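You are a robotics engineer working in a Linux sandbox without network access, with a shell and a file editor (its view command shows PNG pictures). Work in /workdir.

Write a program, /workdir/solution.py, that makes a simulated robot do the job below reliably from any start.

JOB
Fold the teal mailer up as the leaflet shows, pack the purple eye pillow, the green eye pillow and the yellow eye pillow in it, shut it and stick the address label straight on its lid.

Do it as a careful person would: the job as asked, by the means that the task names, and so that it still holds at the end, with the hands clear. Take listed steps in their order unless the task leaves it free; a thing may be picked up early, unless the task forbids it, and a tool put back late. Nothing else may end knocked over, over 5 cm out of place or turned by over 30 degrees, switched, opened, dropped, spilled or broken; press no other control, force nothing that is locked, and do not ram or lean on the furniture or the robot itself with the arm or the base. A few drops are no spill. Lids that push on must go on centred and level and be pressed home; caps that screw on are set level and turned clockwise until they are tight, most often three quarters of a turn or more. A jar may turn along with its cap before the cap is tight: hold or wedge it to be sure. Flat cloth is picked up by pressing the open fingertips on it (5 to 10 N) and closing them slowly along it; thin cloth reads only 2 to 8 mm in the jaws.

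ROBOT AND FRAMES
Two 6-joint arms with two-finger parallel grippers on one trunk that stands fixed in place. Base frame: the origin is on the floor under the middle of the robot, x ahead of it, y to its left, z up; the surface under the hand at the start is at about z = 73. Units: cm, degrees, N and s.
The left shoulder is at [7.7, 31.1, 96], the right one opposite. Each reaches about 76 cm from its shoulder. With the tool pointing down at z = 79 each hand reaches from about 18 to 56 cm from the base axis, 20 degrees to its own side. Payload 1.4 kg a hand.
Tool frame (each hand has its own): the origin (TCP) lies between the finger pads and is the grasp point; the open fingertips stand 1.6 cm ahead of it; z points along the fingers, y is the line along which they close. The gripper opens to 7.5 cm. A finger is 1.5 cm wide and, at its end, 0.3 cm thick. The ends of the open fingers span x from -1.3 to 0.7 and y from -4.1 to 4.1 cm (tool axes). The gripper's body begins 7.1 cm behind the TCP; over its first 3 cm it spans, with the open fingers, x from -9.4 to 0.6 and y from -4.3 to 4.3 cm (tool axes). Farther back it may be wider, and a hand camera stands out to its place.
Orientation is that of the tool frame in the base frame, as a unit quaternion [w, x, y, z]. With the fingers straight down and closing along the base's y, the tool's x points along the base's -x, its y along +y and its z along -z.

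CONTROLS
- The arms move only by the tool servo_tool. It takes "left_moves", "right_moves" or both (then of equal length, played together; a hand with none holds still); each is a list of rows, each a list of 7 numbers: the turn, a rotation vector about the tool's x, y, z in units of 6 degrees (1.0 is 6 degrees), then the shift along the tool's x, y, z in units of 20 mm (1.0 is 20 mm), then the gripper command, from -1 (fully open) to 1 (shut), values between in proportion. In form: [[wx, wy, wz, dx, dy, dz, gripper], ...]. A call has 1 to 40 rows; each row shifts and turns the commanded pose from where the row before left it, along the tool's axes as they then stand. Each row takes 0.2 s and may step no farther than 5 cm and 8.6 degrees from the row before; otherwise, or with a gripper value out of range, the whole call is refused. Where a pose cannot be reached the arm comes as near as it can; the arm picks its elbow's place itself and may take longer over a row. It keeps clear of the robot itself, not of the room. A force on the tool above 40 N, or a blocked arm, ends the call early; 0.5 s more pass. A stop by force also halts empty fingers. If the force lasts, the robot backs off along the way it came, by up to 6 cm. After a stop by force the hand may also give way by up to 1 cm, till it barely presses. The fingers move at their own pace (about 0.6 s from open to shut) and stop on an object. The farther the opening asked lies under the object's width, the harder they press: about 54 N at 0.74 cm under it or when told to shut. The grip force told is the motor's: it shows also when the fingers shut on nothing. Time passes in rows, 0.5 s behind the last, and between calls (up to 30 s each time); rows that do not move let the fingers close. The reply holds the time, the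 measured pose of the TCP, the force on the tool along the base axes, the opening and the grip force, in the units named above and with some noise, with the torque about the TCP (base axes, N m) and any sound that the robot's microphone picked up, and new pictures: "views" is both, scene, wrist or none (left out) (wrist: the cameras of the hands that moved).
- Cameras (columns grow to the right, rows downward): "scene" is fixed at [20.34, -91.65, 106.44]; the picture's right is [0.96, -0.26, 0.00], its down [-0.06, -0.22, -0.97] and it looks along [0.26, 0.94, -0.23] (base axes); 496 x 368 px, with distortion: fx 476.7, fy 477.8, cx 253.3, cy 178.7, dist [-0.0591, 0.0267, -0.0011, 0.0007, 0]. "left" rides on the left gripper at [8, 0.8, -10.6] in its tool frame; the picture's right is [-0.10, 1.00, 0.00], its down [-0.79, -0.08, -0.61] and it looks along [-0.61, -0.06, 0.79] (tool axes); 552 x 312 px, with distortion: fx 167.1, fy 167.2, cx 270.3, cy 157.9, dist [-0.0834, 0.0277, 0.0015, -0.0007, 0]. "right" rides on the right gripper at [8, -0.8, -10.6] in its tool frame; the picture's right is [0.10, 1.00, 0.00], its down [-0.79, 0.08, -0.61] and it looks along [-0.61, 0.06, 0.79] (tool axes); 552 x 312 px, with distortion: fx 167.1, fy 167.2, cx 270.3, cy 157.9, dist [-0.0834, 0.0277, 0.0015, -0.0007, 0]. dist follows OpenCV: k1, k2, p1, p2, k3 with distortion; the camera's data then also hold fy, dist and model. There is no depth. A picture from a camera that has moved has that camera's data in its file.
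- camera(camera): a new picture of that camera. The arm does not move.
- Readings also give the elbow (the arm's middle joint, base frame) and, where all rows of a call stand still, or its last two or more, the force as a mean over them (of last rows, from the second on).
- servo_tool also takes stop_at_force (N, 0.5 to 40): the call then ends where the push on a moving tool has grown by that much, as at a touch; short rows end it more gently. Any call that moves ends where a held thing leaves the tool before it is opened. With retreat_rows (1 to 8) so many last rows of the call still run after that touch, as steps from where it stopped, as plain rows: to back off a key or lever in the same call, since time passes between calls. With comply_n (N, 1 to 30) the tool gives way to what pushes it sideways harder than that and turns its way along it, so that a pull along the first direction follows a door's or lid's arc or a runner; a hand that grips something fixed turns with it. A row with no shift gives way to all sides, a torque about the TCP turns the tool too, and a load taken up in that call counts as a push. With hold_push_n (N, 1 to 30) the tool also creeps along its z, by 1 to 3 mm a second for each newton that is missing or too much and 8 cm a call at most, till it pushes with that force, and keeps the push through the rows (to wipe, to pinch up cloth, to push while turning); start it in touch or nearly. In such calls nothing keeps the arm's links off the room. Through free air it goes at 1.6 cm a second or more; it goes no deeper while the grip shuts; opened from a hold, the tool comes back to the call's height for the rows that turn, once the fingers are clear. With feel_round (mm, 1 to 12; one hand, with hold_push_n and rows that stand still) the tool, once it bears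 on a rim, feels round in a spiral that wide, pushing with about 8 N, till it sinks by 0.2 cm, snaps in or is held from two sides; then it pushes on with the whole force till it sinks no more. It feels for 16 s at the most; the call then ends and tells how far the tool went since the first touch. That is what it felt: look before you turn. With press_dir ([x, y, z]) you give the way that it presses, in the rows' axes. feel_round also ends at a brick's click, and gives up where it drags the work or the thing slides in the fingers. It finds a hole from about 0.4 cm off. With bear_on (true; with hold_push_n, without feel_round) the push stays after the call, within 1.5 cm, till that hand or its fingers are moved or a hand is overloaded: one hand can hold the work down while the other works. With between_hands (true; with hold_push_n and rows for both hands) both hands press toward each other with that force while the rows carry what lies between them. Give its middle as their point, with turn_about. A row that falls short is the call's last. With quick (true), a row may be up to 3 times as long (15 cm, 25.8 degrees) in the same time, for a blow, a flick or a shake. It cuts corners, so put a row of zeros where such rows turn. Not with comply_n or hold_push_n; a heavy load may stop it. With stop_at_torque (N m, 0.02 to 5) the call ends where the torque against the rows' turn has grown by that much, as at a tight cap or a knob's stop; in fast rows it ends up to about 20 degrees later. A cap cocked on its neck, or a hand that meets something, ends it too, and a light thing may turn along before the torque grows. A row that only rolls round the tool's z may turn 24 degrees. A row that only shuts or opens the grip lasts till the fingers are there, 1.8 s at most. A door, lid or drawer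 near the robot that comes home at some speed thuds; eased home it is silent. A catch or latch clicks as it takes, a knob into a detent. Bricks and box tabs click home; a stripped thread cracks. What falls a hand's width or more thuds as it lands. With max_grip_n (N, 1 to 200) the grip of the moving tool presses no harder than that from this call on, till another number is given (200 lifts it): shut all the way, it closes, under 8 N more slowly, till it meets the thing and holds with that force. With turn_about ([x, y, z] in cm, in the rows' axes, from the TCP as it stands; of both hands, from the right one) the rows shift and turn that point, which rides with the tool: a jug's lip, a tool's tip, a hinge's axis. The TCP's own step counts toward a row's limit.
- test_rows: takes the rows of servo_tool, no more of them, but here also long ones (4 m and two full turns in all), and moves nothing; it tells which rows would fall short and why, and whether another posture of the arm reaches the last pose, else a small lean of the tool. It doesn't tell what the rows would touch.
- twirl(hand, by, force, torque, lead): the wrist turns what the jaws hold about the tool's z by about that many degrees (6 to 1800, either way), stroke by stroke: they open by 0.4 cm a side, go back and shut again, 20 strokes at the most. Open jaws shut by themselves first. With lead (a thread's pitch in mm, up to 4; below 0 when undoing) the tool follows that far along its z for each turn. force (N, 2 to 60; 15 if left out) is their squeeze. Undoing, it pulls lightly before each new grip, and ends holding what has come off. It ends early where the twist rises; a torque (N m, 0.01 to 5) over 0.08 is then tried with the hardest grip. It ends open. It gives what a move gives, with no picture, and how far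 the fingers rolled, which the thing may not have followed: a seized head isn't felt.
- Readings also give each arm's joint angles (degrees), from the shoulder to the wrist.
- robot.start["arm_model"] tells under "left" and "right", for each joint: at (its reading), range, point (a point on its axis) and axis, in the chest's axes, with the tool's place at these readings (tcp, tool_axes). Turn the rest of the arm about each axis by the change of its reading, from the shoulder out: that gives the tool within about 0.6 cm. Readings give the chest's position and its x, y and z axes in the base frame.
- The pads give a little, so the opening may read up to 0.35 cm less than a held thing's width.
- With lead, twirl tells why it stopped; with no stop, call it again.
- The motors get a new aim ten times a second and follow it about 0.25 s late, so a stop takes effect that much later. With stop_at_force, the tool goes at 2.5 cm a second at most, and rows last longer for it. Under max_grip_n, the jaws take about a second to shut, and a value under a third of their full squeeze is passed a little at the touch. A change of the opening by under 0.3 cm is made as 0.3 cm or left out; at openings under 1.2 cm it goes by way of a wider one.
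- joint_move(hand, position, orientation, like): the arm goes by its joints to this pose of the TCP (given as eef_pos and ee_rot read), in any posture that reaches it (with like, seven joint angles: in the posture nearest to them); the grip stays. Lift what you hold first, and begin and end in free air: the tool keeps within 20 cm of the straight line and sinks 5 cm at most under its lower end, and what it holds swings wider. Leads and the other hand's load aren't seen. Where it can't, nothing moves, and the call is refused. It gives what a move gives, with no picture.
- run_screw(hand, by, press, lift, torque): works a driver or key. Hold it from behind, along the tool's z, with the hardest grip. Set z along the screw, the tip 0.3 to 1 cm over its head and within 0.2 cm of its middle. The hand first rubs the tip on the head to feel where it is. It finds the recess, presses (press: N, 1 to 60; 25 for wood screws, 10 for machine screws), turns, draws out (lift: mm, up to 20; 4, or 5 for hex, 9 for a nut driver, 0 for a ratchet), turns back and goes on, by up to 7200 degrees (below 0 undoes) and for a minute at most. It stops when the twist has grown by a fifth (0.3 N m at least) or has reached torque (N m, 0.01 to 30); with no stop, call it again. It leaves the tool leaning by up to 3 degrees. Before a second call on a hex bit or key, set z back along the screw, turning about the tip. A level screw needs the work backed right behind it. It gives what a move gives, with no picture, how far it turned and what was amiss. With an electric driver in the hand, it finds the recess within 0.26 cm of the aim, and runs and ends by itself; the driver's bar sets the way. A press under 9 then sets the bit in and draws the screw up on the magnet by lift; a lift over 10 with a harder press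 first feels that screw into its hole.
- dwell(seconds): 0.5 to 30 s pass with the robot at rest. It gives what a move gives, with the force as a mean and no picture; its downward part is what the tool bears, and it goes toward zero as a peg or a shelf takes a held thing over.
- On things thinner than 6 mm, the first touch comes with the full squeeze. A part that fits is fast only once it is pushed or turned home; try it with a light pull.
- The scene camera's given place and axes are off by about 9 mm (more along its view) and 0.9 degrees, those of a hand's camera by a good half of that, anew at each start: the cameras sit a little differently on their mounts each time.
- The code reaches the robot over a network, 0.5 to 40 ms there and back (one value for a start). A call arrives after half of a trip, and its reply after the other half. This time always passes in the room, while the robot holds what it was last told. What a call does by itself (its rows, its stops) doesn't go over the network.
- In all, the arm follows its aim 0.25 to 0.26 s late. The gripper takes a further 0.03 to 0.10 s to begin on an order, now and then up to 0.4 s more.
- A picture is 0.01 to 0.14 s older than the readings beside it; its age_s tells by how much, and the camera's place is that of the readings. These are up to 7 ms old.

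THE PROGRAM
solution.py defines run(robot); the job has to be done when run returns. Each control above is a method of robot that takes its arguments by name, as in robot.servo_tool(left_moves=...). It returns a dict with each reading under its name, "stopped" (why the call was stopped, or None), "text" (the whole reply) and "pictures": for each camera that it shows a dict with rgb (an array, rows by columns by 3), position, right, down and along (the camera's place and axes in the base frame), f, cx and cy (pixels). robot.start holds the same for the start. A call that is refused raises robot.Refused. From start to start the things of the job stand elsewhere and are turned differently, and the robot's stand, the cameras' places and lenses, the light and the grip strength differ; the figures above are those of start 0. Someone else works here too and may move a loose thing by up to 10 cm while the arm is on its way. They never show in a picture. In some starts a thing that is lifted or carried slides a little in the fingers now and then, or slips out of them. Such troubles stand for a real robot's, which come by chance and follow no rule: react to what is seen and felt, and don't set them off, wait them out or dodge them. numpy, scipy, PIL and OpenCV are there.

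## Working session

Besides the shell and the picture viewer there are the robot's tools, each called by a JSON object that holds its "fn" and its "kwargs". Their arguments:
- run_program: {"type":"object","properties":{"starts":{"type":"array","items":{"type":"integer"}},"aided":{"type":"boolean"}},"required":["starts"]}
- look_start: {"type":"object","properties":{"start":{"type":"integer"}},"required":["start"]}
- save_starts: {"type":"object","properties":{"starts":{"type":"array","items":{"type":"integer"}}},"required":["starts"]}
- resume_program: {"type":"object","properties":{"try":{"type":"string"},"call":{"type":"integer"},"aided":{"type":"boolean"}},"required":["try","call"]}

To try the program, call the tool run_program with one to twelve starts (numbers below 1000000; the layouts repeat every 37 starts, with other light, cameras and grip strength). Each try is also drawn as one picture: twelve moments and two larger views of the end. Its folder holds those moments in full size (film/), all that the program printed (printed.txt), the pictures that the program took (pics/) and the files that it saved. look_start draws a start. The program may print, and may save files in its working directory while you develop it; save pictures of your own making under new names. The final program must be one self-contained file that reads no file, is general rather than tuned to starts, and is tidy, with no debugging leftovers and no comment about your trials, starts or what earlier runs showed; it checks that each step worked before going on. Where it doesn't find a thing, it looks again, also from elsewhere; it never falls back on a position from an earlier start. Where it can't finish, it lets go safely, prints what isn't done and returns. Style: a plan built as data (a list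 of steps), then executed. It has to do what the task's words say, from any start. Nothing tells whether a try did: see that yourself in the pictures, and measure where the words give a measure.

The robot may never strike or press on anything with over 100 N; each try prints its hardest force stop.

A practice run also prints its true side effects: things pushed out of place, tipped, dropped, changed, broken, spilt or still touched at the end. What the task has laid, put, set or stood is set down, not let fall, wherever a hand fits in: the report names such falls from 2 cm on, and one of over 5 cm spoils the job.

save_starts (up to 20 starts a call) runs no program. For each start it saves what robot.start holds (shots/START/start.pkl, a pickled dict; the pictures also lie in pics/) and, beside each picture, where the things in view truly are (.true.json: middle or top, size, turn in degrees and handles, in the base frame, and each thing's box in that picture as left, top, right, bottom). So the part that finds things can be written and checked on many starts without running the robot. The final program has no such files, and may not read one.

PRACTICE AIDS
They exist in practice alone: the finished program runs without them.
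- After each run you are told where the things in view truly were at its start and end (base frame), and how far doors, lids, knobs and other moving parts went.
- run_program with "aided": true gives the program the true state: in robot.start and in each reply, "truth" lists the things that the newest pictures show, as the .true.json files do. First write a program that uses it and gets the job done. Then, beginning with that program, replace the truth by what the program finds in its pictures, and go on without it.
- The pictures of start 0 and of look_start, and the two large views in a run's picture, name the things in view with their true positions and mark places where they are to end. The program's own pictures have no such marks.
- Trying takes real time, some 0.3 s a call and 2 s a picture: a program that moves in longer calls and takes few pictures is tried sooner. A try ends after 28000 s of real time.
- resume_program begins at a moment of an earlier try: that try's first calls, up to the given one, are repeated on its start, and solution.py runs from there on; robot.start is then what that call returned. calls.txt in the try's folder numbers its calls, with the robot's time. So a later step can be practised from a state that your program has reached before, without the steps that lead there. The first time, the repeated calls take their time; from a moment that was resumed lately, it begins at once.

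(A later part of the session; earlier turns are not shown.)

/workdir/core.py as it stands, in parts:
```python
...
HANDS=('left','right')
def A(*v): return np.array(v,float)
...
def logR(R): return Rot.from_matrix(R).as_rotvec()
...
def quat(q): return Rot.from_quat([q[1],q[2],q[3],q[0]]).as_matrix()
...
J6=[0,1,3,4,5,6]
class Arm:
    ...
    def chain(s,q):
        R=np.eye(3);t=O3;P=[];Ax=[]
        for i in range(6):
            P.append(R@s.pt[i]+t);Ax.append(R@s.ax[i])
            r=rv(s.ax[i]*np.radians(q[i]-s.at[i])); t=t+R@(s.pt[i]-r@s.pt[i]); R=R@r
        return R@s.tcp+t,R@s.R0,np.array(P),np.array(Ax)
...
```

```bash
cd /workdir; cat box.py ops.py solution.py flat.py; cat last.sh
```

```text
from core import *
T=.15
def mirror(half): return half+[(u,-v) for u,v in half[::-1]]
def make():
    P={'base':(None,None,None,mirror([(-6.65,10.8),(6.65,10.8)])),
       'front':('base',(-6.65,0),(-1,0),mirror([(-6.65,10.5),(-13.12,10.5)])),
       'back':('base',(6.65,0),(1,0),mirror([(6.65,10.5),(13.16,10.5)])),
       'lid':('back',(13.16,0),(1,0),mirror([(13.16,9.7),(26.1,9.7)])),
       'tuck':('lid',(26.1,0),(1,0),mirror([(26.1,9.3),(30.3,9.1),(31.28,8.67),(31.88,7.6)]))}
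    for s,n in((1,'L'),(-1,'R')):
        m=lambda pts,k=1:[(k*u,s*v) for u,v in pts]
        ear=[(6.9,10.5),(6.9,16.1),(7.3,16.52),(11.3,16.52),(12.78,14.1),(12.92,10.5)]
        P['fear'+n]=('front',(0,s*10.5),(0,s),m(ear,-1)); P['bear'+n]=('back',(0,s*10.5),(0,s),m(ear))
        P['outer'+n]=('base',(0,s*10.8),(0,s),m([(-6.8,10.8),(-6.8,17.33),(6.8,17.33),(6.8,10.8)]))
        P['top'+n]=('outer'+n,(0,s*17.33),(0,s),m([(-6.8,17.33),(-6.8,18.01),(6.8,18.01),(6.8,17.33)]))
        P['inner'+n]=('top'+n,(0,s*18.01),(0,s),m([(-6.43,18.01),(-6.18,24.27),(6.18,24.27),(6.43,18.01)]))
        P['wing'+n]=('lid',(0,s*9.7),(0,s),m([(13.3,9.7),(14.3,11.88),(16.5,13.82),(18.7,15.04),(23.3,15.04),(25.2,9.7)]))
    return P
PANELS=make()
TRUE={'front':'front wall','back':'back wall','lid':'lid','tuck':'tuck flap'}
for n,w in(('L','left'),('R','right')): TRUE.update({'fear'+n:w+' front ear','bear'+n:w+' back ear','outer'+n:w+' outer wall','top'+n:w+' wall top','inner'+n:w+' inner wall','wing'+n:w+' lid wing'})
class Box:
    def __init__(s,c,yaw): s.c=np.array([c[0],c[1],73.]); s.yaw=yaw; s.a={n:0. for n in PANELS}
    @property
    def M(s): return rot(EZ,s.yaw)
    def P(s,u,v,z=0): return s.c+s.M@A(u,v,z)
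    def D(s,u,v,z=0): return s.M@A(u,v,z)
    def frames(s,**over):
        """for each panel (R,t): flat (u,v,height over the card's middle) to the base frame"""
        a={**s.a,**over}; F={}
        for n,(par,H,out,poly) in PANELS.items():
            if par is None: F[n]=(s.M,s.c+T*EZ); continue
            R,t=F[par]; r=rot(A(out[1],-out[0],0),a[n]); H=A(*H,0); F[n]=(R@r,t+R@(H-r@H))
        return F
    def on(s,n,u,v,w=0,**over): R,t=s.frames(**over)[n]; return t+R@A(u,v,w)
    def cloud(s,step=.7):
        out={}
        for n,(R,t) in s.frames().items():
            if n not in GRID:
                p=np.array(PANELS[n][3],np.float32); lo,hi=p.min(0),p.max(0)
                g=[(u,v) for u in np.linspace(lo[0],hi[0],int((hi[0]-lo[0])/step)+2) for v in np.linspace(lo[1],hi[1],int((hi[1]-lo[1])/step)+2) if cv2.pointPolygonTest(p,(float(u),float(v)),True)>-.1]
                GRID[n]=np.c_[np.array(g),np.zeros(len(g))]
            out[n]=t+GRID[n]@R.T
        return out
GRID={}
import builtins
from flat import *
from box import *
SIDE={'left':1,'right':-1}; N={'left':'L','right':'R'}; OTHER={'left':'right','right':'left'}
def sind(a): return np.sin(np.radians(a))
def cosd(a): return np.cos(np.radians(a))
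DOWN=np.diag([-1.,1,-1])
class Job:
    def __init__(s,robot):
        s.b=b=Bot(robot); s.mock=type(robot).__name__=='Mock'; builtins.JOB=s; s.tag=''; s.transit=False
        if 'box' not in b.mem:
            cal30(b); m=b.truth['teal mailer']; b.mem['box']=Box(m['centre'],m['yaw']+90)
        s.box=b.mem['box']
    def see(s,tag,cams=('scene',),hands=(),**expect):
        s.box.a.update(expect); s.tag=tag
        if s.mock: return
        s.b.state(tag,cams,hands); t=s.b.truth
        if 'teal mailer' in t:
            m=t['teal mailer']; s.box.c[:2]=m['centre'][:2]; s.box.yaw=m['yaw']+90
        for n,k in TRUE.items():
            if k in t: s.box.a[n]=t[k]['now']
        s.b.save()
    def ori(s,fwd=0,left=0,cam=(-1,0)):
        """fingers down, the wrist leaning by fwd along u and by left along v, the camera toward cam"""
        D=s.box.D; return frame(-D(np.tan(np.radians(fwd)),np.tan(np.radians(left)),1),x=D(*cam))
    def go(s,**k):
        s.transit=True; s.b.move(**{h:[w.but(joint=True) for w in (v if isinstance(v,list) else [v])] for h,v in k.items()},speed=22,turn=42); s.transit=False
    def home(s,*hands):
        s.go(**{h:W(A(30,SIDE[h]*32,92),DOWN) for h in hands})
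    def lift(s,h,d):
        s.b.move(**{h:s.b.way[h].but(F=O3,T=O3)},speed=5); s.b.move(**{h:s.b.way[h].but(d=d)},speed=15)
    def pin(s,h,u,v,R,o=0,F=20):
        w=W(s.box.P(u,v,.05),R,o,tip()); s.go(**{h:w.but(d=12*EZ)})
        s.b.move(**{h:w.but(d=1.2*EZ)},speed=15); s.b.move(**{h:[w,w.but(F=-F*EZ)]},speed=4)
    def prise(s,h,H,out,length,R,turn,hold=3):
        """raise a flat panel: one finger on the crease, the other on the edge"""
        b=s.b; axis=cross(out,EZ); k=np.sign(R[:,1]@out); o=min(7.5,length+1.2); R=rot(axis,-np.degrees(.3/o))@R
        x=-.2+.7*np.clip(-R[2,0]*8,-1,1); B=lambda o:tip(-k*(o/2+.15),x)
        w=W(H-out*(o-length-.55+.15)+.05*EZ,R,o,B(o)); s.go(**{h:w.but(d=9*EZ)})
        b.move(**{h:w.but(d=1.2*EZ)},speed=15); b.move(**{h:[w,w.but(F=-16*EZ)]},speed=4,hold=1)
        w=W(H-out*.15,R,0,B(length-.1),-16*EZ); b.move(**{h:w},hold=7,max_grip_n=8)
        got=length-.2 if s.mock else b.last[h+'_opening']; p=b.point(h,B(got)); log('  pinch',got,length,p-H)
        if s.mock: b.r.o[h]=got
        ok=b.move(**{h:W(p,rot(axis,turn)@R,0,B(got),-16*EZ)},turn=20); b.wait(hold); s.see('prised',hands=[h])
        w=W(p,b.way[h].R,7.5,B(7.5),-6*EZ); b.move(**{h:w},hold=2,max_grip_n=200)
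        return W(p,R,7.5,B(7.5),-10*EZ),B,axis
    def handle(s,h,tilt=0):
        b=s.b; k=SIDE[h]; n=N[h]; D=s.box.D; s.tag='handle'
        w,B,axis=s.prise(h,s.box.P(0,k*17.9),D(0,k),6.37,s.ori(-tilt),55)
        b.move(**{h:w},turn=30); s.see('back',hands=[h]); R=s.ori(-tilt)
        b.move(**{h:[w.but(o=o,at=B(o),R=R) for o in np.arange(7,1.4,-.5)]},hold=2,max_grip_n=12); s.see('closed',hands=[h])
        H=s.box.P(0,k*17.75,.3); w=W(H+3.2*EZ,R,1.5,tip()); b.move(**{h:[b.way[h].but(F=O3),w]},speed=6); b.move(**{h:w.but(o=0)},hold=3,max_grip_n=30); s.see('grasped',hands=[h])
        r=rot(axis,58); b.move(**{h:[W(H+rot(axis,a)@EZ*3.2,rot(axis,a)@R,0,tip(),-2*EZ,axis*.15*a/58) for a in(20,40,58)]},turn=25); b.wait(5); s.see('over',hands=[h])
        b.move(**{h:[W(H+rot(axis,a)@EZ*3.2,rot(axis,a)@R,0,tip()) for a in(40,20,0)]},turn=30); b.move(**{h:b.way[h].but(o=2.5)},hold=2,max_grip_n=200)
        s.lift(h,9*EZ); s.see('done',**{'top'+n:44,'inner'+n:44})
import sys; sys.path.insert(0,'/workdir')
from ops import *
def run(robot):
    j=Job(robot); j.home('left','right')
    j.handle('right'); j.home('right'); j.handle('left'); j.home('left')
from core import *
from fit import fitpose,samples
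from tips import mount,findtips,tri
H=[(-13.12,1.0),(-13.12,10.4),None,(-12.92,10.7),(-12.78,14.1),(-11.3,16.5),(-7.3,16.5),None,(-6.43,18.1),(-6.18,24.27),(-4.9,24.27),None,(-2.2,24.27),(2.2,24.27),None,(4.9,24.27),(6.18,24.27),(6.43,18.1),None,(7.3,16.53),(11.3,16.53),(12.78,14.1),(12.86,12.2),None,(14.3,11.88),(16.5,13.82),(18.7,15.04),(23.3,15.04),(25.13,9.9),None,(26.2,9.3),(30.3,9.1),(31.28,8.67),(31.88,7.6),(31.88,0)]
P2,N2=samples(H)
def cal30(b):
    """dev only: the calibration of start 30"""
    X={'right':[-0.71,-0.36,1.01,-0.6,-1.63,2.61,-0.18,0,0,-0.82,0.11,0.08,0.14,0.01,-0.48,0.06,-0.67,-0.08,-0.35,0.27,-0.69,-0.88,-0.62,0.03],'left':[0.51,0.15,0.27,1.97,-1.32,-3.03,-0.11,0.05,-0.04,-0.33,-0.15,-0.02,1.31,-0.13,-0.51,0.22,-0.75,-0.06,-0.48,0.05,-0.49,-0.67,-0.21,0.1]}
    d=pickle.load(open('/workdir/shots/30/start.pkl','rb'))
    for h in HANDS:
        a=b.arm[h]; a.x=np.array(X[h]); a.x[:6]+=a.x[18:]*(A(30,40,95,40,90,0)-a.at)/57
        mp,mR=mount(d['pictures'][h],np.array(d[h+'_eef_pos']),quat(d[h+'_ee_rot']))
        t={'right':A(-.08,.14,2.5),'left':A(.55,.03,1.13)}[h]; b.mount[h]=(A(.6,0,1.55)-(t-mp)*7.95/7.74,mR); b.sync(h)
def locate(b,h,c,M,use=True):
    if type(b.r).__name__=='Mock': return
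    pic=b.look(h); p,R=b.pose(h); mp,mR=b.mount[h]
    Rc,pc,n,res=fitpose(pic,M.T@R@mR,M.T@(p+R@mp-c),P2,N2,(10,6,4,3))
    R2=M@Rc@mR.T; p2=c+M@pc-R2@mp; log('  locate',h,n,res,p2-p,np.degrees(logR(R2@R.T)))
    if use and n>40: a=b.arm[h]; a.dp=a.dp+p2-p; a.dR=R2@R.T@a.dR; b.rebase(h)
#!/bin/bash
# show log of the newest run and make a montage of its last N pictures
d=$(ls -d /workdir/runs/*/ | tail -1); echo $d; tail -${2:-60} $d/log.txt | cut -c1-230; tail -1 $d/calls.txt
python3 /workdir/mont.py /workdir/v/a.png ${3:-3} ${4:-1.1} $(ls $d/pics/*.png | tail -${1:-6})
```

```bash
cd /workdir; cat mock.py; cat lay.py; cat tips.py
```

```text
"""Kinematic dry run of solution.py: reach and clearance only."""
import sys,json,pickle,runpy,os,numpy as np
sys.path.insert(0,'/workdir')
from kin import *
def spheres(arm,q,o,side):
    p,R,P,A=arm.fk(q,True); S=[]
    def T(x,y,z,r,n): S.append((*(p+R@np.array([x,y,z])),r,n))
    for s in(-1,1):
        for z,xm,th in((1.3,-.9,.35),(0,-1.6,.6),(-1.5,-2.6,1.0),(-3,-4,1.4),(-4.5,-5.6,1.9),(-6,-7.6,2.4)):
            r=max(th/2,.3)
            for x in np.linspace(xm+r,.6-r,max(2,int((.6-xm)/1.2))): T(x,s*(o/2+th/2),z,r,0)
    for x in(-7.9,-5.5,-3.3,-.9):
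        for y in(-3.3,-1.1,1.1,3.3): T(x,y,-8.6,1.6,1)
    for z in(-12,-14.5,-17,-19): T(-4.4,0,z,3.0,2)
    for x in(0,2,4,6): T(x,0,-11,1.,3)
    T(8.5,.8 if side=='left' else -.8,-11.2,1.8,3)
    S.append((*(P[4]+A[4]*np.sign(A[4]@(P[4]-(p+R@[-4.4,0,-16.6])))*1.5),3.4,4))
    S.append((*P[3],4.,4))
    a=P[2]; d=unit(P[3]-P[2]); n=np.cross(d,A[2]); 
    k=a+d*1.4+n*5.8
    for t in np.linspace(0,1,8): S.append((*(k+(P[3]-k)*t),3.3,5)); S.append((*(P[1]+(P[2]-P[1])*t),3.8,6))
    return np.array(S)
NAMES=['finger','plate','motor','camera','wrist','forearm','upper']
def clear(a,b):
    D=np.linalg.norm(a[:,None,:3]-b[None,:,:3],axis=2)-a[:,None,3]-b[None,:,3]
    i,j=np.unravel_index(D.argmin(),D.shape); return D[i,j],NAMES[int(a[i,4])],NAMES[int(b[j,4])]
class Mock:
    mock=True
    class Refused(Exception): pass
    def __init__(s,n,last=None):
        s.start=pickle.load(open(f'/workdir/shots/{n}/start.pkl','rb'))
        s.arm={h:Arm(s.start,h) for h in('left','right')}
        if last: s.start.update(last)
        s.start['truth']=sum([json.load(open(f'/workdir/shots/{n}/pics/000_{c}.true.json'))['things'] for c in('scene','left','right')],[])
        s.q={h:np.array(s.start[h+'_joint angles'])[[0,1,3,4,5,6]] for h in s.arm}
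        s.c={h:s.arm[h].fk(s.q[h]) for h in s.arm}; s.o={h:s.start[h+'_opening'] for h in s.arm}; s.t=0; s.n=0
    def reply(s):
        r=dict(stopped=None,text='',clock=round(s.t,1),truth=s.start['truth'],pictures=s.start['pictures'])
        for h in s.arm:
            p,R=s.arm[h].fk(s.q[h]); x=Rot.from_matrix(R).as_quat(); q=s.q[h]
            r.update({h+'_eef_pos':list(p),h+'_ee_rot':[x[3],*x[:3]],h+'_ft_force':[0,0,0],h+'_opening':s.o[h],h+'_grip_force':0,h+'_joint angles':[q[0],q[1],0,*q[2:]]})
        return r
    def camera(s,camera): return s.reply()
    def dwell(s,seconds): s.t+=seconds; return s.reply()
    def servo_tool(s,left_moves=None,right_moves=None,**k):
        s.n+=1; mv={h:m for h,m in(('left',left_moves),('right',right_moves)) if m}; worst=(99,);bad={};low=(99,);shelf=(99,);card={};lim=(99,)
        import builtins; job=getattr(builtins,'JOB',None)
        C={n:c for n,c in job.box.cloud().items() if c[:,2].max()>74} if job and hasattr(job,'box') else {}
        for i in range(len(next(iter(mv.values())))):
            for h,m in mv.items():
                w=np.array(m[i]);p,R=s.c[h]
                assert np.linalg.norm(w[3:6])*2<=5 and np.linalg.norm(w[:3])*6<=8.6
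                s.c[h]=(p+R@w[3:6]*2,R@rv(np.radians(w[:3]*6)));s.o[h]=(1-w[6])*3.75
                s.q[h],e,a=s.arm[h].ik(*s.c[h],s.q[h])
                if e>.2 or a>1: bad[h]=(i,s.q[h].round(),round(e,1),round(a,1))
            S={h:spheres(s.arm[h],s.q[h],s.o[h],h) for h in s.arm}
            worst=min(worst,(*clear(S['left'],S['right']),i))
            for h in S:
                x=S[h][S[h][:,4]>0]; j=(x[:,2]-x[:,3]).argmin(); low=min(low,(x[j,2]-x[j,3]-73,h,NAMES[int(x[j,4])],i))
                x=S[h]; d=np.hypot(np.maximum(x[:,0]-16.5,0),np.maximum(x[:,2]-83.4,0))-x[:,3]; d[x[:,4]>4]=9; shelf=min(shelf,(round(d.min(),1),h,NAMES[int(x[d.argmin(),4])],i))
                if h in mv:
                    m=np.minimum(s.q[h]-s.arm[h].rng[:,0],s.arm[h].rng[:,1]-s.q[h]); lim=min(lim,(round(m.min()),h,int(m.argmin()),i))
                    x=x[x[:,4]>=(0 if len(mv[h])>0 and job and job.transit else 1)]
                    for n,c in C.items():
                        D=np.linalg.norm(x[:,None,:3]-c[None],axis=2).min(1)-x[:,3]; card[n]=min(card.get(n,(99,)),(round(float(D.min()),1),h[0],NAMES[int(x[D.argmin(),4])],i))
            s.t+=.2
        s.t+=.5
        msg=[f'{k} {v}'.replace('np.float64','') for k,v,t in(('arms',(round(worst[0],1),*worst[1:]),2.2),('low',(round(low[0],1),*low[1:]),2),('shelf',shelf,2),('limit',lim,4),*((n,v,.6) for n,v in card.items())) if v[0]<t]
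        if bad or msg: print('call',s.n,job and job.tag,bad or '',*msg)
        return s.reply()
if __name__=='__main__':
    os.makedirs('/tmp/mock',exist_ok=True); os.chdir('/tmp/mock')
    last=None
    if len(sys.argv)>2: 
        d='/workdir/runs/'+sys.argv[2]; t=[float(l.split()[1]) for l in open(d+'/calls.txt') if l.split()[0]==sys.argv[3]][0]
        last=min(pickle.load(open(d+'/state.pkl','rb')),key=lambda e:abs(e['last']['clock']-t))['last']
    m=Mock(int(sys.argv[1]),last)
    try: runpy.run_path('/workdir/solution.py')['run'](m)
    except RuntimeError as e: print(e); os.system('tail -2 log.txt')
    print('dry run:',m.n,'calls',round(m.t),'s')
import json,numpy as np,cv2
from core import *
from flat import H
def things(n):
    T=[]
    for c in('scene','left','right'):
        for t in json.load(open(f'/workdir/shots/{n}/pics/000_{c}.true.json'))['things']:
            if not any(t['name']==u['name'] and t.get('centre')==u.get('centre') for u in T): T.append(t)
    return T
if __name__=='__main__':
    s=2.4; tiles=[]
    for n in range(37):
        im=np.full((int(80*s),int(130*s),3),255,np.uint8); px=lambda p:np.int32(np.c_[(68-np.array(p)[:,1])*s,(88-np.array(p)[:,0])*s])
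        T=things(n); cv2.line(im,*map(tuple,px([[16.5,40],[16.5,-40]])),(0,0,0),2)
        for t in T:
            if 'size' not in t or 'centre' not in t: continue
            c=np.array(t['centre'][:2]); R=rot(EZ,t['yaw'])[:2,:2]
            if t['name']=='teal mailer':
                h=np.array([p for p in H if p]); h=np.r_[h,h[::-1]*[1,-1]]; cv2.fillPoly(im,[px(c+h@rot(EZ,t['yaw']+90)[:2,:2].T)],(170,170,0)); m=t
            else:
                q=np.array([[1,1],[1,-1],[-1,-1],[-1,1]])*np.array(t['size'][:2])/2
                cv2.fillPoly(im,[px(c+q@R.T)],{'eye pillow':(200,0,200),'address label':(0,0,255),'label feeder':(90,90,90)}.get(t['name'],(0,160,255)))
                if t['name']=='address label': cv2.polylines(im,[px(c+(np.array([[6,6],[6,-6],[-6,-6],[-6,6]])+[0,3.8])@R.T)],True,(0,0,0))
                if t['name']=='foam insert':
                    e=c[0]-16.5; cv2.line(im,*map(tuple,px([[e,68],[e,-62]])),(0,120,0),1); cv2.line(im,*map(tuple,px([[e+50,20],[e+50,-30]])),(0,120,0),1)
        cv2.putText(im,f"{n} {m['centre'][:2]} {m['yaw']+90:.0f}",(3,12),0,.42,(0,0,0)); cv2.rectangle(im,(0,0),im.shape[1::-1],(0,0,0)); tiles.append(im)
    tiles+=[tiles[0]*0]*5
    cv2.imwrite('v/a.png',np.vstack([np.hstack(tiles[i*6:i*6+6]) for i in range(7)]))
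import numpy as np,cv2,pickle
from cam import *
from kin import *
from lib import quat
def mount(c,pt,Rt): return Rt.T@(np.array(c['position'])-pt),Rt.T@Rot.from_matrix(CR(c)).as_matrix()
def findtips(c,mp,mR,o,T=None):
    """pixel places of the two finger ends"""
    out=[]; f=c['rgb'].astype(np.float32)
    for s in(-1,1):
        y=s*(o/2+.12); u=proj(c,[.5,y,1.55],mR,mp); d=unit(u-proj(c,[-.1,y,.3],mR,mp)); n=np.array([d[1],-d[0]])
        a,b=np.meshgrid(np.arange(-16,12,.25),np.arange(-14,14,.25),indexing='ij')
        uv=(u+a[...,None]*d+b[...,None]*n).astype(np.float32); w=cv2.remap(f,uv[...,0],uv[...,1],cv2.INTER_CUBIC)
        bg=np.median(w[-20:].reshape(-1,3),0); ch=bg-bg.mean()
        t=(w@ch)/(bg@ch) if ch.std()>6 else w.mean(2)/bg.mean()
        lo=np.percentile(t[:24],8); m=(t<(1+lo)/2).astype(np.uint8)
        k,lab,st,_=cv2.connectedComponentsWithStats(m)
        if k<2: out.append(None); continue
        m=lab==1+st[1:,4].argmax(); rows=np.where(m.sum(1)>=4)[0]
        if len(rows)==0: out.append(None); continue
        top=rows.max(); sl=m[max(top-14,0):top-3]
        if top<20 or top>100 or not 8<sl.sum(1).mean()<30: out.append(None); continue
        out.append(u+a[top,0]*d+b[0][np.where(sl)[1]].mean()*n)
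    return out
def tri(c,px,mp,mR,sep):
    cc=dict(c,right=mR[:,0],down=mR[:,1],along=mR[:,2]); d=ray(cc,px); d/=np.linalg.norm(d[:,[0,2]],axis=1)[:,None]
    k=sep/(d[1,1]-d[0,1]); return mp+k*d.mean(0)
if __name__=='__main__':
    np.set_printoptions(precision=2,suppress=True,linewidth=200)
    rec=pickle.load(open('runs/014_start30/rec.pkl','rb'))
    for e in rec[:28]:
        h=e['cam'];mp,mR=mount(e['pic'],np.array(e['read'][h+'_eef_pos']),quat(e['read'][h+'_ee_rot'])); t=findtips(e['pic'],mp,mR,7.5)
        print(h,t,tri(e['pic'],t,mp,mR,7.74) if all(x is not None for x in t) else '')
    A=[]
    for n in range(40):
        d=pickle.load(open(f'shots/{n}/start.pkl','rb'))
        for h in('left','right'):
            c=d['pictures'][h];mp,mR=mount(c,np.array(d[h+'_eef_pos']),quat(d[h+'_ee_rot'])); t=findtips(c,mp,mR,7.5)
            if all(x is not None for x in t): A.append(np.r_[tri(c,t,mp,mR,7.74),mp[0],abs(mp[1]),mp[2],c['f'],c['cx']])
    A=np.array(A);print(len(A),np.median(A,0),A.std(0),1.48*np.median(np.abs(A-np.median(A,0)),0));print(np.corrcoef(A[:,:6].T))
```

View /workdir/start0/pics/000_scene.png

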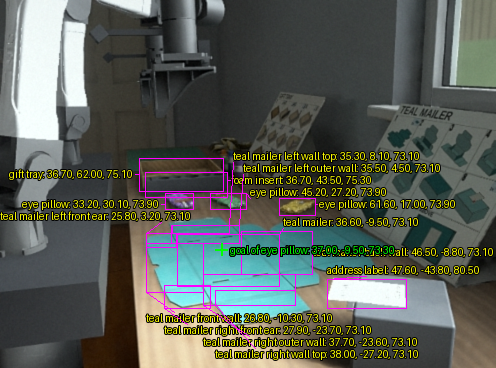

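```bash
cd /workdir; cat fit.py cam.py cal2.py mont.py kin.py; ls runs; cat runs/021_start30/log.txt | tail -30; cat runs/021_start30/calls.txt | tail -5
```

```text
import numpy as np,cv2,pickle
from cam import *
from kin import *
HALF=[(-13.1,1.0),(-13.1,10.5),(-12.9,10.55),(-12.9,14),(-11.3,16.5),(-6.85,16.5),None,(-6.65,16.7),(-6.65,18),None,(-6.3,18.1),(-6.3,24.3),(-5,24.3),None,(-2,24.3),(2,24.3),None,(5,24.3),(6.3,24.3),(6.3,18.1),None,(6.65,18),(6.65,16.7),None,(6.85,16.5),(11.3,16.5),(12.9,14),(12.9,12),None,(14.3,12),(16.5,13.9),(19,14.7),(23,14.7),(25.3,10),None,(26,9.5),(30.5,9.4),(32,8),(32,0)]
def samples(half,step=.5):
    P=[];N=[]
    for a,b in zip(half,half[1:]):
        if a is None or b is None: continue
        a=np.array(a);b=np.array(b);L=np.linalg.norm(b-a)
        if L<.8: continue
        n=max(1,int((L-.5)/step)); d=(b-a)/L
        for t in (np.arange(n)+.5)/n*(L-.5)+.25:
            for s in(1,-1): P.append((a+d*t)*[1,s]);N.append(np.array([-d[1],d[0]])*[1,s])
    return np.array(P),np.array(N)
def teal(rgb):
    f=cv2.GaussianBlur(rgb.astype(np.float32),(0,0),.6); r,g,b=f[...,0],f[...,1],f[...,2]
    return ((g+b)/2-r)/((r+g+b)/3+15),f.mean(2)
def bil(im,uv): return cv2.remap(im,uv[...,0].astype(np.float32),uv[...,1].astype(np.float32),cv2.INTER_LINEAR,borderValue=np.nan)
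def measure(c,T,P,N,R,p,rad):
    """P,N 3d in the same frame as camera pose R,p; returns pixel edge points, normals, mask"""
    uv=proj(c,P,R,p); t=proj(c,P+np.cross([0,0,1],N)*.05,R,p)-uv; t/=np.linalg.norm(t,axis=1)[:,None]+1e-9
    n=np.c_[t[:,1],-t[:,0]]; n*=np.sign(((proj(c,P+N*.05,R,p)-uv)*n).sum(1))[:,None]
    X=(P-p)@R; ok=(X[:,2]>3)&(np.hypot(X[:,0],X[:,1])<2.1*X[:,2])
    s=np.arange(-rad-3,rad+3.01,.5); prof=bil(T,uv[:,None]+n[:,None]*s[None,:,None])
    k=6; inner=prof[:,:-2*k]; outer=prof[:,2*k:]
    good=(inner>.25)&(outer<-.1)
    g=prof[:,k-2:-k-2]-prof[:,k+2:len(s)-k+2]; g=np.where(good&np.isfinite(g),g,0)
    j=(g*(1-.3*np.abs(s[k:-k])/rad)).argmax(1); i=np.arange(len(P)); ok&=g[i,j]>.15
    w=np.arange(-5,6); pr=prof[i[:,None],j[:,None]+k+w]; hi=pr[:,0];lo=pr[:,-1]
    fr=np.clip((pr-lo[:,None])/(hi-lo+1e-6)[:,None],0,1)
    off=s[j+k]+(fr.sum(1)-5.5)*.5
    ok&=np.isfinite(off)
    return uv+n*np.nan_to_num(off)[:,None],n,ok
def fitpose(c,R,p,P2,N2,rads=(25,15,8,4,3)):
    T,_=teal(c['rgb']); N=np.c_[N2,np.zeros(len(N2))]; R0,p0=R,p
    for rad in rads:
        P=np.c_[P2,np.full(len(P2),.25)]
        P[:,2]=np.where(((p-P)*N).sum(1)>0,.1,.25)
        m,n,ok=measure(c,T,P,N,R,p,rad)
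        if ok.sum()<12: return R,p,ok.sum(),9
        for it in range(5):
            f=lambda x:((proj(c,P[ok],rv(x[3:])@R,p+x[:3])-m[ok])*n[ok]).sum(1)
            r=f(np.zeros(6)); J=np.column_stack([(f(e*1e-4)-r)/1e-4 for e in np.eye(6)])
            w=1/(1+(r/(rad/6))**2); pri=np.diag([1,1,1,400,400,400.])*.3
            x0=np.r_[p-p0,Rot.from_matrix(R@R0.T).as_rotvec()]
            x=-np.linalg.solve(J.T@(J*w[:,None])+pri,J.T@(w*r)+pri@x0); R=rv(x[3:])@R;p=p+x[:3]
    return R,p,ok.sum(),np.median(np.abs(r))
if __name__=='__main__':
    np.set_printoptions(precision=2,suppress=True,linewidth=200)
    rec=pickle.load(open('runs/014_start30/rec.pkl','rb'))
    c0,M=np.array([36.7,-.6,73]),rot([0,0,1],2.2); P2,N2=samples(HALF); O=[];out=[]
    for i,e in enumerate(rec):
        c=e['pic']; R0=M.T@Rot.from_matrix(CR(c)).as_matrix(); p0=M.T@(c['position']-c0)
        R,p,n,res=fitpose(c,R0,p0,P2,N2); out.append((R,p,n,res))
        print(i,e['cam'],n,round(res,2),p-p0,np.degrees(Rot.from_matrix(R@R0.T).as_rotvec()),end=' | ' if i%2==0 else '\n')
        if n>60 and res<.8:
            cc=dict(c,position=p,right=R[:,0],down=R[:,1],along=R[:,2]); im=ortho(cc,-15,34,-26,26,.25,20).astype(np.float32)
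            X,Y=np.meshgrid(np.arange(34,-15,-.05),np.arange(26,-26,-.05),indexing='ij'); d=np.sqrt((X-p[0])**2+(Y-p[1])**2+p[2]**2)
            ok=(im.max(2)-im.min(2)>25)*1.; ok=cv2.erode(cv2.morphologyEx(ok,cv2.MORPH_CLOSE,np.ones((15,15))),np.ones((15,15)))
            w=ok*(p[2]/d**2)**4; O.append((im*w[...,None],w))
    im=sum(o[0] for o in O)/(sum(o[1] for o in O)[...,None]+1e-30); im=im.astype(np.uint8)
    cv2.imwrite('v/mosaic.png',im[...,::-1]); pickle.dump(out,open('poses.pkl','wb'))
    for a in HALF:
        if a:
            for s in(1,-1): cv2.circle(im,(int((26-s*a[1])*20),int((34-a[0])*20)),2,(255,0,0),-1)
    cv2.imwrite('v/b.png',im[...,::-1])
import numpy as np, cv2, json
def KD(c): return np.array([[c['f'],0,c['cx']],[0,c['fy'],c['cy']],[0,0,1.]]),np.array(c['dist'],float)
def CR(c): return np.column_stack([c['right'],c['down'],c['along']])
def ray(c,px):
    K,D=KD(c); n=cv2.undistortPointsIter(np.array(px,float).reshape(-1,1,2),K,D,None,None,(3,50,1e-9)).reshape(-1,2)
    return np.c_[n,np.ones(len(n))]@CR(c).T
def onplane(c,px,z):
    d=ray(c,px);p=np.array(c['position']); return p+d*((z-p[2])/d[:,2])[:,None]
def proj(c,P,R=None,p=None):
    R=CR(c) if R is None else R; p=np.array(c['position']) if p is None else p
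    X=(np.asarray(P,float)-p)@R; x=X[...,0]/X[...,2];y=X[...,1]/X[...,2];r=x*x+y*y;k1,k2,p1,p2,k3=c['dist']
    f=1+r*(k1+r*(k2+r*k3))
    return np.stack([c['f']*(x*f+2*p1*x*y+p2*(r+2*x*x))+c['cx'],c['fy']*(y*f+p1*(r+2*y*y)+2*p2*x*y)+c['cy']],-1)
def ortho(c,x0,x1,y0,y1,z=73.2,s=10,T=None):
    """top view: image up = +x, image left = +y"""
    X,Y=np.meshgrid(np.arange(x1,x0,-1/s),np.arange(y1,y0,-1/s),indexing='ij')
    P=np.stack([X,Y,np.full_like(X,z)],-1)
    if T is not None: P=P@T[1].T+T[0]
    uv=proj(c,P).astype(np.float32); uv[((P-np.array(c['position']))@np.array(c['along']))<1]=-9
    return cv2.remap(c['rgb'],uv[...,0],uv[...,1],cv2.INTER_CUBIC)
import numpy as np,pickle,sys
from fit import *
from tips import *
from lib import START0,quat,logR
from scipy.optimize import least_squares
np.set_printoptions(precision=2,suppress=True,linewidth=200)
H=[(-13.12,1.0),(-13.12,10.4),None,(-12.92,10.7),(-12.78,14.1),(-11.3,16.5),(-7.3,16.5),None,(-6.43,18.1),(-6.18,24.27),(-4.9,24.27),None,(-2.2,24.27),(2.2,24.27),None,(4.9,24.27),(6.18,24.27),(6.43,18.1),None,(7.3,16.53),(11.3,16.53),(12.78,14.1),(12.86,12.2),None,(14.3,11.88),(16.5,13.82),(18.7,15.04),(23.3,15.04),(25.13,9.9),None,(26.2,9.3),(30.3,9.1),(31.28,8.67),(31.88,7.6),(31.88,0)]
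P2,N2=samples(H); N=np.c_[N2,np.zeros(len(N2))]
rec=pickle.load(open('runs/014_start30/rec.pkl','rb')); poses=pickle.load(open('poses.pkl','rb'))
c0,M=np.array([36.7,-.6,73]),rot([0,0,1],2.2)
def grav(a,q):
    p,R,P,A=a.fk(q,True); tau=np.zeros(6)
    for k,pt,m in((1,(P[1]+P[2])/2,1.2),(2,(P[2]+P[3])/2+[0,0,0],1.0),(3,P[4],.45),(4,P[5],.4),(5,p+R@[-3.5,0,-9],.7)):
        for j in range(k+1): tau[j]+=A[j]@np.cross((pt-P[j])/100,[0,0,-9.81*m])
    return tau
for h in('right','left'):
    a=Arm(START0,h); obs=[]; prev=None
    tip={'right':np.array([-.08,.14,2.5]),'left':np.array([.55,.03,1.13])}[h]
    for i,e in enumerate(rec[:28]):
        if e['cam']!=h: continue
        c=e['pic'];R,p,n,res=fitpose(c,*poses[i][:2],P2,N2,(4,3))
        r=e['read']; q=np.array(r[h+'_joint angles'])[[0,1,3,4,5,6]]; pt,Rt=np.array(r[h+'_eef_pos']),quat(r[h+'_ee_rot'])
        mp,mR=mount(c,pt,Rt); t=mp+(tip-mp)*7.95/7.74; mp=mp+np.array([.6,0,1.55])-t
        sg=np.sign(q-prev) if prev is not None else np.zeros(6); prev=q
        Rw=M@R@mR.T; pw=M@p+c0-Rw@mp
        q,_,_=a.ik(pt,Rt,q); q2,e1,e2=a.ik(pw,Rw,q)
        obs.append(dict(q=q,g=grav(a,q),sg=sg,R=Rw,p=pw,n=n))
        print(h,i,n,round(res,2),'q',q.round(),'dq',q2-q,'g',obs[-1]['g'],'dp',pw-pt)
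    def tool(o,x):
        dq=x[:6]+x[12:18]*o['g']+x[24:30]*np.tanh(o['g']/.1)+x[30:36]*o['sg']+x[36:42]*(o['q']-a.at)/57
        pt,Rt=a.fk(o['q']+dq)
        B=rv(np.radians(x[21:24])); pt=a.pt[0]+x[18:21]+B@(pt-a.pt[0]);Rt=B@Rt
        return pt+Rt@x[6:9],Rt@rv(np.radians(x[9:12]))
    base=list(range(12))+list(range(18,24))
    for name,use in(('off+mount',range(12)),('+base',base),('+base+flex',base+list(range(12,18))),('+base+play',base+list(range(24,30))),('+base+dir',base+list(range(30,36))),('+base+scale',base+list(range(36,42))),('all',range(42))):
        use=list(use); sig=np.r_[[3]*6,[.1]*3,[.5]*3,[.3]*3,[1]*3,[.7]*3,[1]*3,[.5]*12,[1]*6]
        def full(y): x=np.zeros(42);x[use]=y;return x
        def res(o,x):
            p,R=tool(o,x); return np.r_[(o['p']-p)/.1,np.degrees(logR(o['R']@R.T))/.3]
        r0=np.array([res(o,np.zeros(42)) for o in obs]); x=np.zeros(len(use))
        for it in range(2):
            r0=np.array([res(o,full(x)) for o in obs]); J=np.stack([(np.array([res(o,full(x+e*.01)) for o in obs])-r0)/.01 for e in np.eye(len(use))],-1)
            def solve(k): 
                Jk=J[k].reshape(-1,len(use)); return -np.linalg.solve(Jk.T@Jk+np.diag(1/sig[use]**2),Jk.T@r0[k].ravel()+x/sig[use]**2)
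            good=[i for i,o in enumerate(obs) if o['n']>60]
            E=np.array([r0[i]+J[i]@solve([k for k in good if k!=i]) for i in good])*np.r_[[.1]*3,[.3]*3]
            x=x+solve(good)
        print(h,name,'LOO rms',np.sqrt((E**2).mean(0)),x)
import sys
from PIL import Image
def mont(files,out,cols=2,scale=1.0):
    ims=[Image.open(f).convert('RGB') for f in files]
    ims=[i.resize((int(i.width*scale),int(i.height*scale)),Image.LANCZOS) for i in ims]
    w=max(i.width for i in ims);h=max(i.height for i in ims)
    rows=(len(ims)+cols-1)//cols
    M=Image.new('RGB',(w*cols,h*rows))
    for k,i in enumerate(ims): M.paste(i,((k%cols)*w,(k//cols)*h))
    M.save(out)
if __name__=='__main__':
    mont(sys.argv[4:],sys.argv[1],int(sys.argv[2]),float(sys.argv[3]))
import numpy as np, pickle
from scipy.spatial.transform import Rotation as Rot
def rv(v): return Rot.from_rotvec(np.asarray(v,float)).as_matrix()
def rot(axis,deg):
    a=np.asarray(axis,float); return rv(a/np.linalg.norm(a)*np.radians(deg))
def unit(v): v=np.asarray(v,float); return v/np.linalg.norm(v)
def frame(z,x=None,y=None):
    z=unit(z)
    if x is not None:
        x=np.asarray(x,float); x=unit(x-z*(x@z)); y=np.cross(z,x)
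    else:
        y=np.asarray(y,float); y=unit(y-z*(y@z)); x=np.cross(y,z)
    return np.column_stack([x,y,z])
class Arm:
    def __init__(s,start,side):
        m=start['arm_model'][side]; k=[0,1,3,4,5,6]
        s.at=np.array(m['at'])[k]; s.ax=np.array([unit(m['axis'][i]) for i in k]); s.pt=np.array(m['point'])[k]+start['chest position']
        s.rng=np.array(m['range'])[k]; s.tcp=np.array(m['tcp'])+start['chest position']
        s.R0=Rot.from_matrix(np.array(m['tool_axes']).T).as_matrix()
    def fk(s,q,full=False):
        R=np.eye(3);t=np.zeros(3);P=[];A=[]
        for i in range(6):
            P.append(R@s.pt[i]+t);A.append(R@s.ax[i])
            r=rv(s.ax[i]*np.radians(q[i]-s.at[i])); t=t+R@(s.pt[i]-r@s.pt[i]); R=R@r
        if full: return R@s.tcp+t,R@s.R0,np.array(P),np.array(A)
        return R@s.tcp+t,R@s.R0
    def jac(s,q):
        p,R,P,A=s.fk(q,True)
        return np.vstack([np.cross(A,p-P).T,A.T])
    def ik(s,p,R,q0=None,it=60):
        q=np.array(s.at if q0 is None else q0,float)
        W=np.array([1,1,1,20,20,20.])
        for _ in range(it):
            pp,RR,P,A=s.fk(q,True)
            e=np.r_[p-pp,Rot.from_matrix(R@RR.T).as_rotvec()]*W
            if np.abs(e).max()<0.01: break
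            J=np.vstack([np.cross(A,pp-P).T,A.T])*W[:,None]
            d=np.degrees(np.linalg.solve(J.T@J+1.0*np.eye(6),J.T@e))
            d*=min(1,20/np.abs(d).max())
            q=np.clip(q+d,s.rng[:,0],s.rng[:,1])
        return q,np.linalg.norm(e[:3]),np.degrees(np.linalg.norm(e[3:])/20)
003_start0
004_start0
005_start0
006_start0
007_start0
008_start30
009_start30
010_start30
011_start30
012_start6
013_start6
014_start30
015_start30
016_start30
017_start30
018_start30
019_start30
020_start30
021_start30
022_start30
resumed True
[before] t=86.1 n=1 [38.2, -0.9, 73.1] -86.0 0 {'fw': 136, 'rfe': -3, 'lfe': -3}
[held 5] t=94.5 n=2 [38.2, -0.9, 73.1] -86.0 0 {'rfe': -3, 'fw': 136, 'lfe': -3}
     right [35.27 -7.72 76.16] err [ 0.14  0.42 -0.66] [0.9 0.  0. ] push [ 1.6 -0.4  1.9] F [-5.1  0.4  4.5] o 0.0 42.7 q [ 46.  33. 111.  28.  97. -52.]
[back] t=96.9 n=3 [38.2, -0.9, 73.1] -86.0 0 {'rfe': -1, 'fw': 80, 'lfe': -1}
[held 15] t=114.7 n=4 [38.2, -0.9, 73.1] -86.0 0 {'rfe': -4, 'fw': 137, 'lfe': -4}
     right [35.41 -7.97 76.16] err [ 0.27  0.16 -0.67] [ 0.9 -0.5 -0.1] push [ 1.1 -0.   2.1] F [-5.  -0.2  4.2] o 0.0 42.9 q [ 45.  33. 111.  27.  97. -52.]
[back] t=117.0 n=5 [38.2, -0.9, 73.1] -86.0 0 {'rfe': -1, 'fw': 81, 'lfe': -1}
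[held 30] t=149.8 n=6 [38.2, -0.9, 73.1] -86.0 0 {'rfe': -5, 'fw': 137, 'lfe': -5}
     right [35.51 -8.08 76.18] err [ 0.37  0.05 -0.65] [ 0.5 -0.2 -0.5] push [1.  0.2 2.2] F [-4.8  0.1  3.8] o 0.0 43.3 q [ 45.  33. 110.  28.  97. -52.]
[back] t=152.2 n=7 [38.2, -0.9, 73.1] -86.0 0 {'rfe': -1, 'fw': 82, 'lfe': -1}
[held 60] t=215.5 n=8 [38.3, -0.9, 73.1] -85.0 0 {'rfe': -4, 'fw': 137, 'lfe': -4}
     right [35.47 -8.09 76.13] err [ 0.33  0.04 -0.7 ] [ 0.6 -0.2 -0.3] push [0.9 0.2 2.4] F [-4.   0.8  4.1] o 0.0 43.3 q [ 45.  33. 111.  28.  97. -52.]
[back] t=217.9 n=9 [38.3, -0.9, 73.1] -85.0 0 {'rfe': -1, 'fw': 82, 'lfe': -1}
[held 30] t=250.9 n=10 [38.3, -0.9, 73.1] -85.0 0 {'rfe': -10, 'fw': 140, 'lfe': -10}
     right [35.59 -8.   75.89] err [-0.13  0.09 -0.35] [ 0.6  0.2 -0.2] push [ 2.2 -0.1 -1.1] F [-5.3 -0.2  7. ] o 0.0 42.5 q [ 45.  35. 109.  29.  96. -53.]
[back] t=253.4 n=11 [38.3, -0.9, 73.1] -85.0 0 {'rfe': -1, 'fw': 83, 'lfe': -1}
[waited] t=284.0 n=13 [38.3, -0.9, 73.1] -85.0 0 {'rfe': -1, 'fw': 83, 'lfe': -1}
     left [40.55  6.62 72.77] err [-0.    0.22 -0.23] [0.8 0.1 0.3] push [ -0.2   0.  -19.2] F [ 0.6 -0.3 19.7] o 0.0 37.9 q [25. 46. 99. 23. 73. 31.]
     right [29.94 -8.88 76.04] err [ 0.28 -0.37 -1.26] [-0.1  0.1 -0. ] push [-5.4  0.5 11.8] F [ 0.5  1.  -0.3] o 0.0 43.1 q [ 54.  25. 127.  17. 103. -45.]
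112 253.4 s servo_tool
113 253.4 s camera
114 284.0 s dwell
115 284.0 s camera
116 284.0 s camera
```

```bash
cd /workdir; cat > /tmp/g.py <<'E'
import sys; sys.path.insert(0,'/workdir')
from core import *
np.set_printoptions(precision=3,suppress=True,linewidth=200)
for n in (0,30,7):
  d=pickle.load(open(f'shots/{n}/start.pkl','rb'))
  for h in HANDS:
    a=Arm(d,h); p,R,P,Ax=a.chain(A(0,0,0,0,90,0))
    if n==0 and h=='left': print(a.rng.tolist())
    print(n,h,'P',P.round(2).tolist(),'tcp',p,d['chest position']); 
    if n==0: print('  Ax',Ax.round(3).tolist(),'R',R.round(3).tolist())
    p,R,P,Ax=a.chain(a.at); print('  ',p-d[h+'_eef_pos'],np.degrees(logR(R@quat(d[h+'_ee_rot']).T)), a.at-np.array(d[h+'_joint angles'])[J6])
E
python3 /tmp/g.py
```

```text
[[-148.0, 173.0], [-88.0, 118.0], [2.0, 175.0], [-88.0, 88.0], [2.0, 178.0], [-118.0, 118.0]]
0 left P [[6.01, 30.0, 91.91], [8.01, 29.99, 96.0], [8.01, 30.0, 122.4], [2.02, 30.0, 146.9], [-1.93, 30.0, 154.29], [2.01, 30.0, 157.83]] tcp [  6.419  29.996 170.925] [0.01, 0.0, 96.0]
  Ax [[0.0, 0.0, -1.0], [0.0, 1.0, 0.0], [0.0, 1.0, 0.0], [0.0, 1.0, -0.0], [-1.0, 0.0, 0.0], [-0.0, -0.0, -1.0]] R [[1.0, 0.0, 0.0], [-0.0, 1.0, 0.0], [-0.0, -0.0, 1.0]]
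   [-0.01  0.01  0.01] [-0.063 -0.048 -0.046] [ 0.04 -0.03 -0.03 -0.02  0.04  0.02]
0 right P [[6.01, -30.0, 91.91], [8.01, -30.0, 96.0], [8.01, -30.0, 122.4], [2.01, -30.0, 146.9], [-1.94, -30.0, 154.29], [2.01, -29.99, 157.83]] tcp [  6.409 -29.992 170.923] [0.01, 0.0, 96.0]
  Ax [[0.0, 0.0, 1.0], [0.0, 1.0, 0.0], [0.0, 1.0, -0.0], [0.0, 1.0, -0.0], [1.0, -0.0, -0.0], [0.0, 0.0, 1.0]] R [[1.0, 0.0, 0.0], [-0.0, 1.0, 0.0], [-0.0, -0.0, 1.0]]
   [-0.01  0.03 -0.01] [ 0.011 -0.034  0.052] [ 0.03 -0.01  0.04 -0.02 -0.01 -0.04]
30 left P [[6.0, 29.97, 91.91], [8.0, 29.96, 96.0], [8.0, 29.97, 122.4], [2.01, 29.97, 146.9], [-1.95, 29.97, 154.3], [2.01, 29.97, 157.83]] tcp [  6.406  29.968 170.932] [-0.0, -0.03, 96.0]
   [-0.03 -0.01 -0.01] [-0.04  -0.005 -0.04 ] [-0.01  0.01  0.05 -0.03  0.04 -0.04]
30 right P [[6.0, -30.03, 91.91], [7.99, -30.03, 96.0], [8.0, -30.03, 122.4], [2.01, -30.03, 146.9], [-1.95, -30.03, 154.29], [2.0, -30.03, 157.83]] tcp [  6.408 -30.029 170.923] [-0.0, -0.03, 96.0]
   [ 0.01 -0.02  0.  ] [0.046 0.    0.032] [ 0.01  0.04 -0.05 -0.02 -0.01  0.05]
7 left P [[5.99, 30.0, 91.91], [7.99, 30.0, 96.0], [7.98, 30.0, 122.39], [1.97, 30.0, 146.9], [-1.98, 30.0, 154.3], [1.98, 30.0, 157.83]] tcp [  6.374  30.    170.925] [-0.01, 0.0, 96.0]
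   [-0.03  0.02  0.01] [-0.04  -0.028 -0.023] [ 0.03 -0.01 -0.02 -0.05  0.   -0.05]
7 right P [[5.99, -30.0, 91.91], [7.99, -30.0, 96.0], [7.99, -29.99, 122.4], [1.99, -30.0, 146.9], [-1.96, -30.0, 154.3], [1.99, -30.0, 157.84]] tcp [  6.394 -29.996 170.938] [-0.01, 0.0, 96.0]
   [-0.01  0.    0.01] [-0.054 -0.02   0.058] [-0.03 -0.03 -0.03  0.03 -0.02 -0.01]
```

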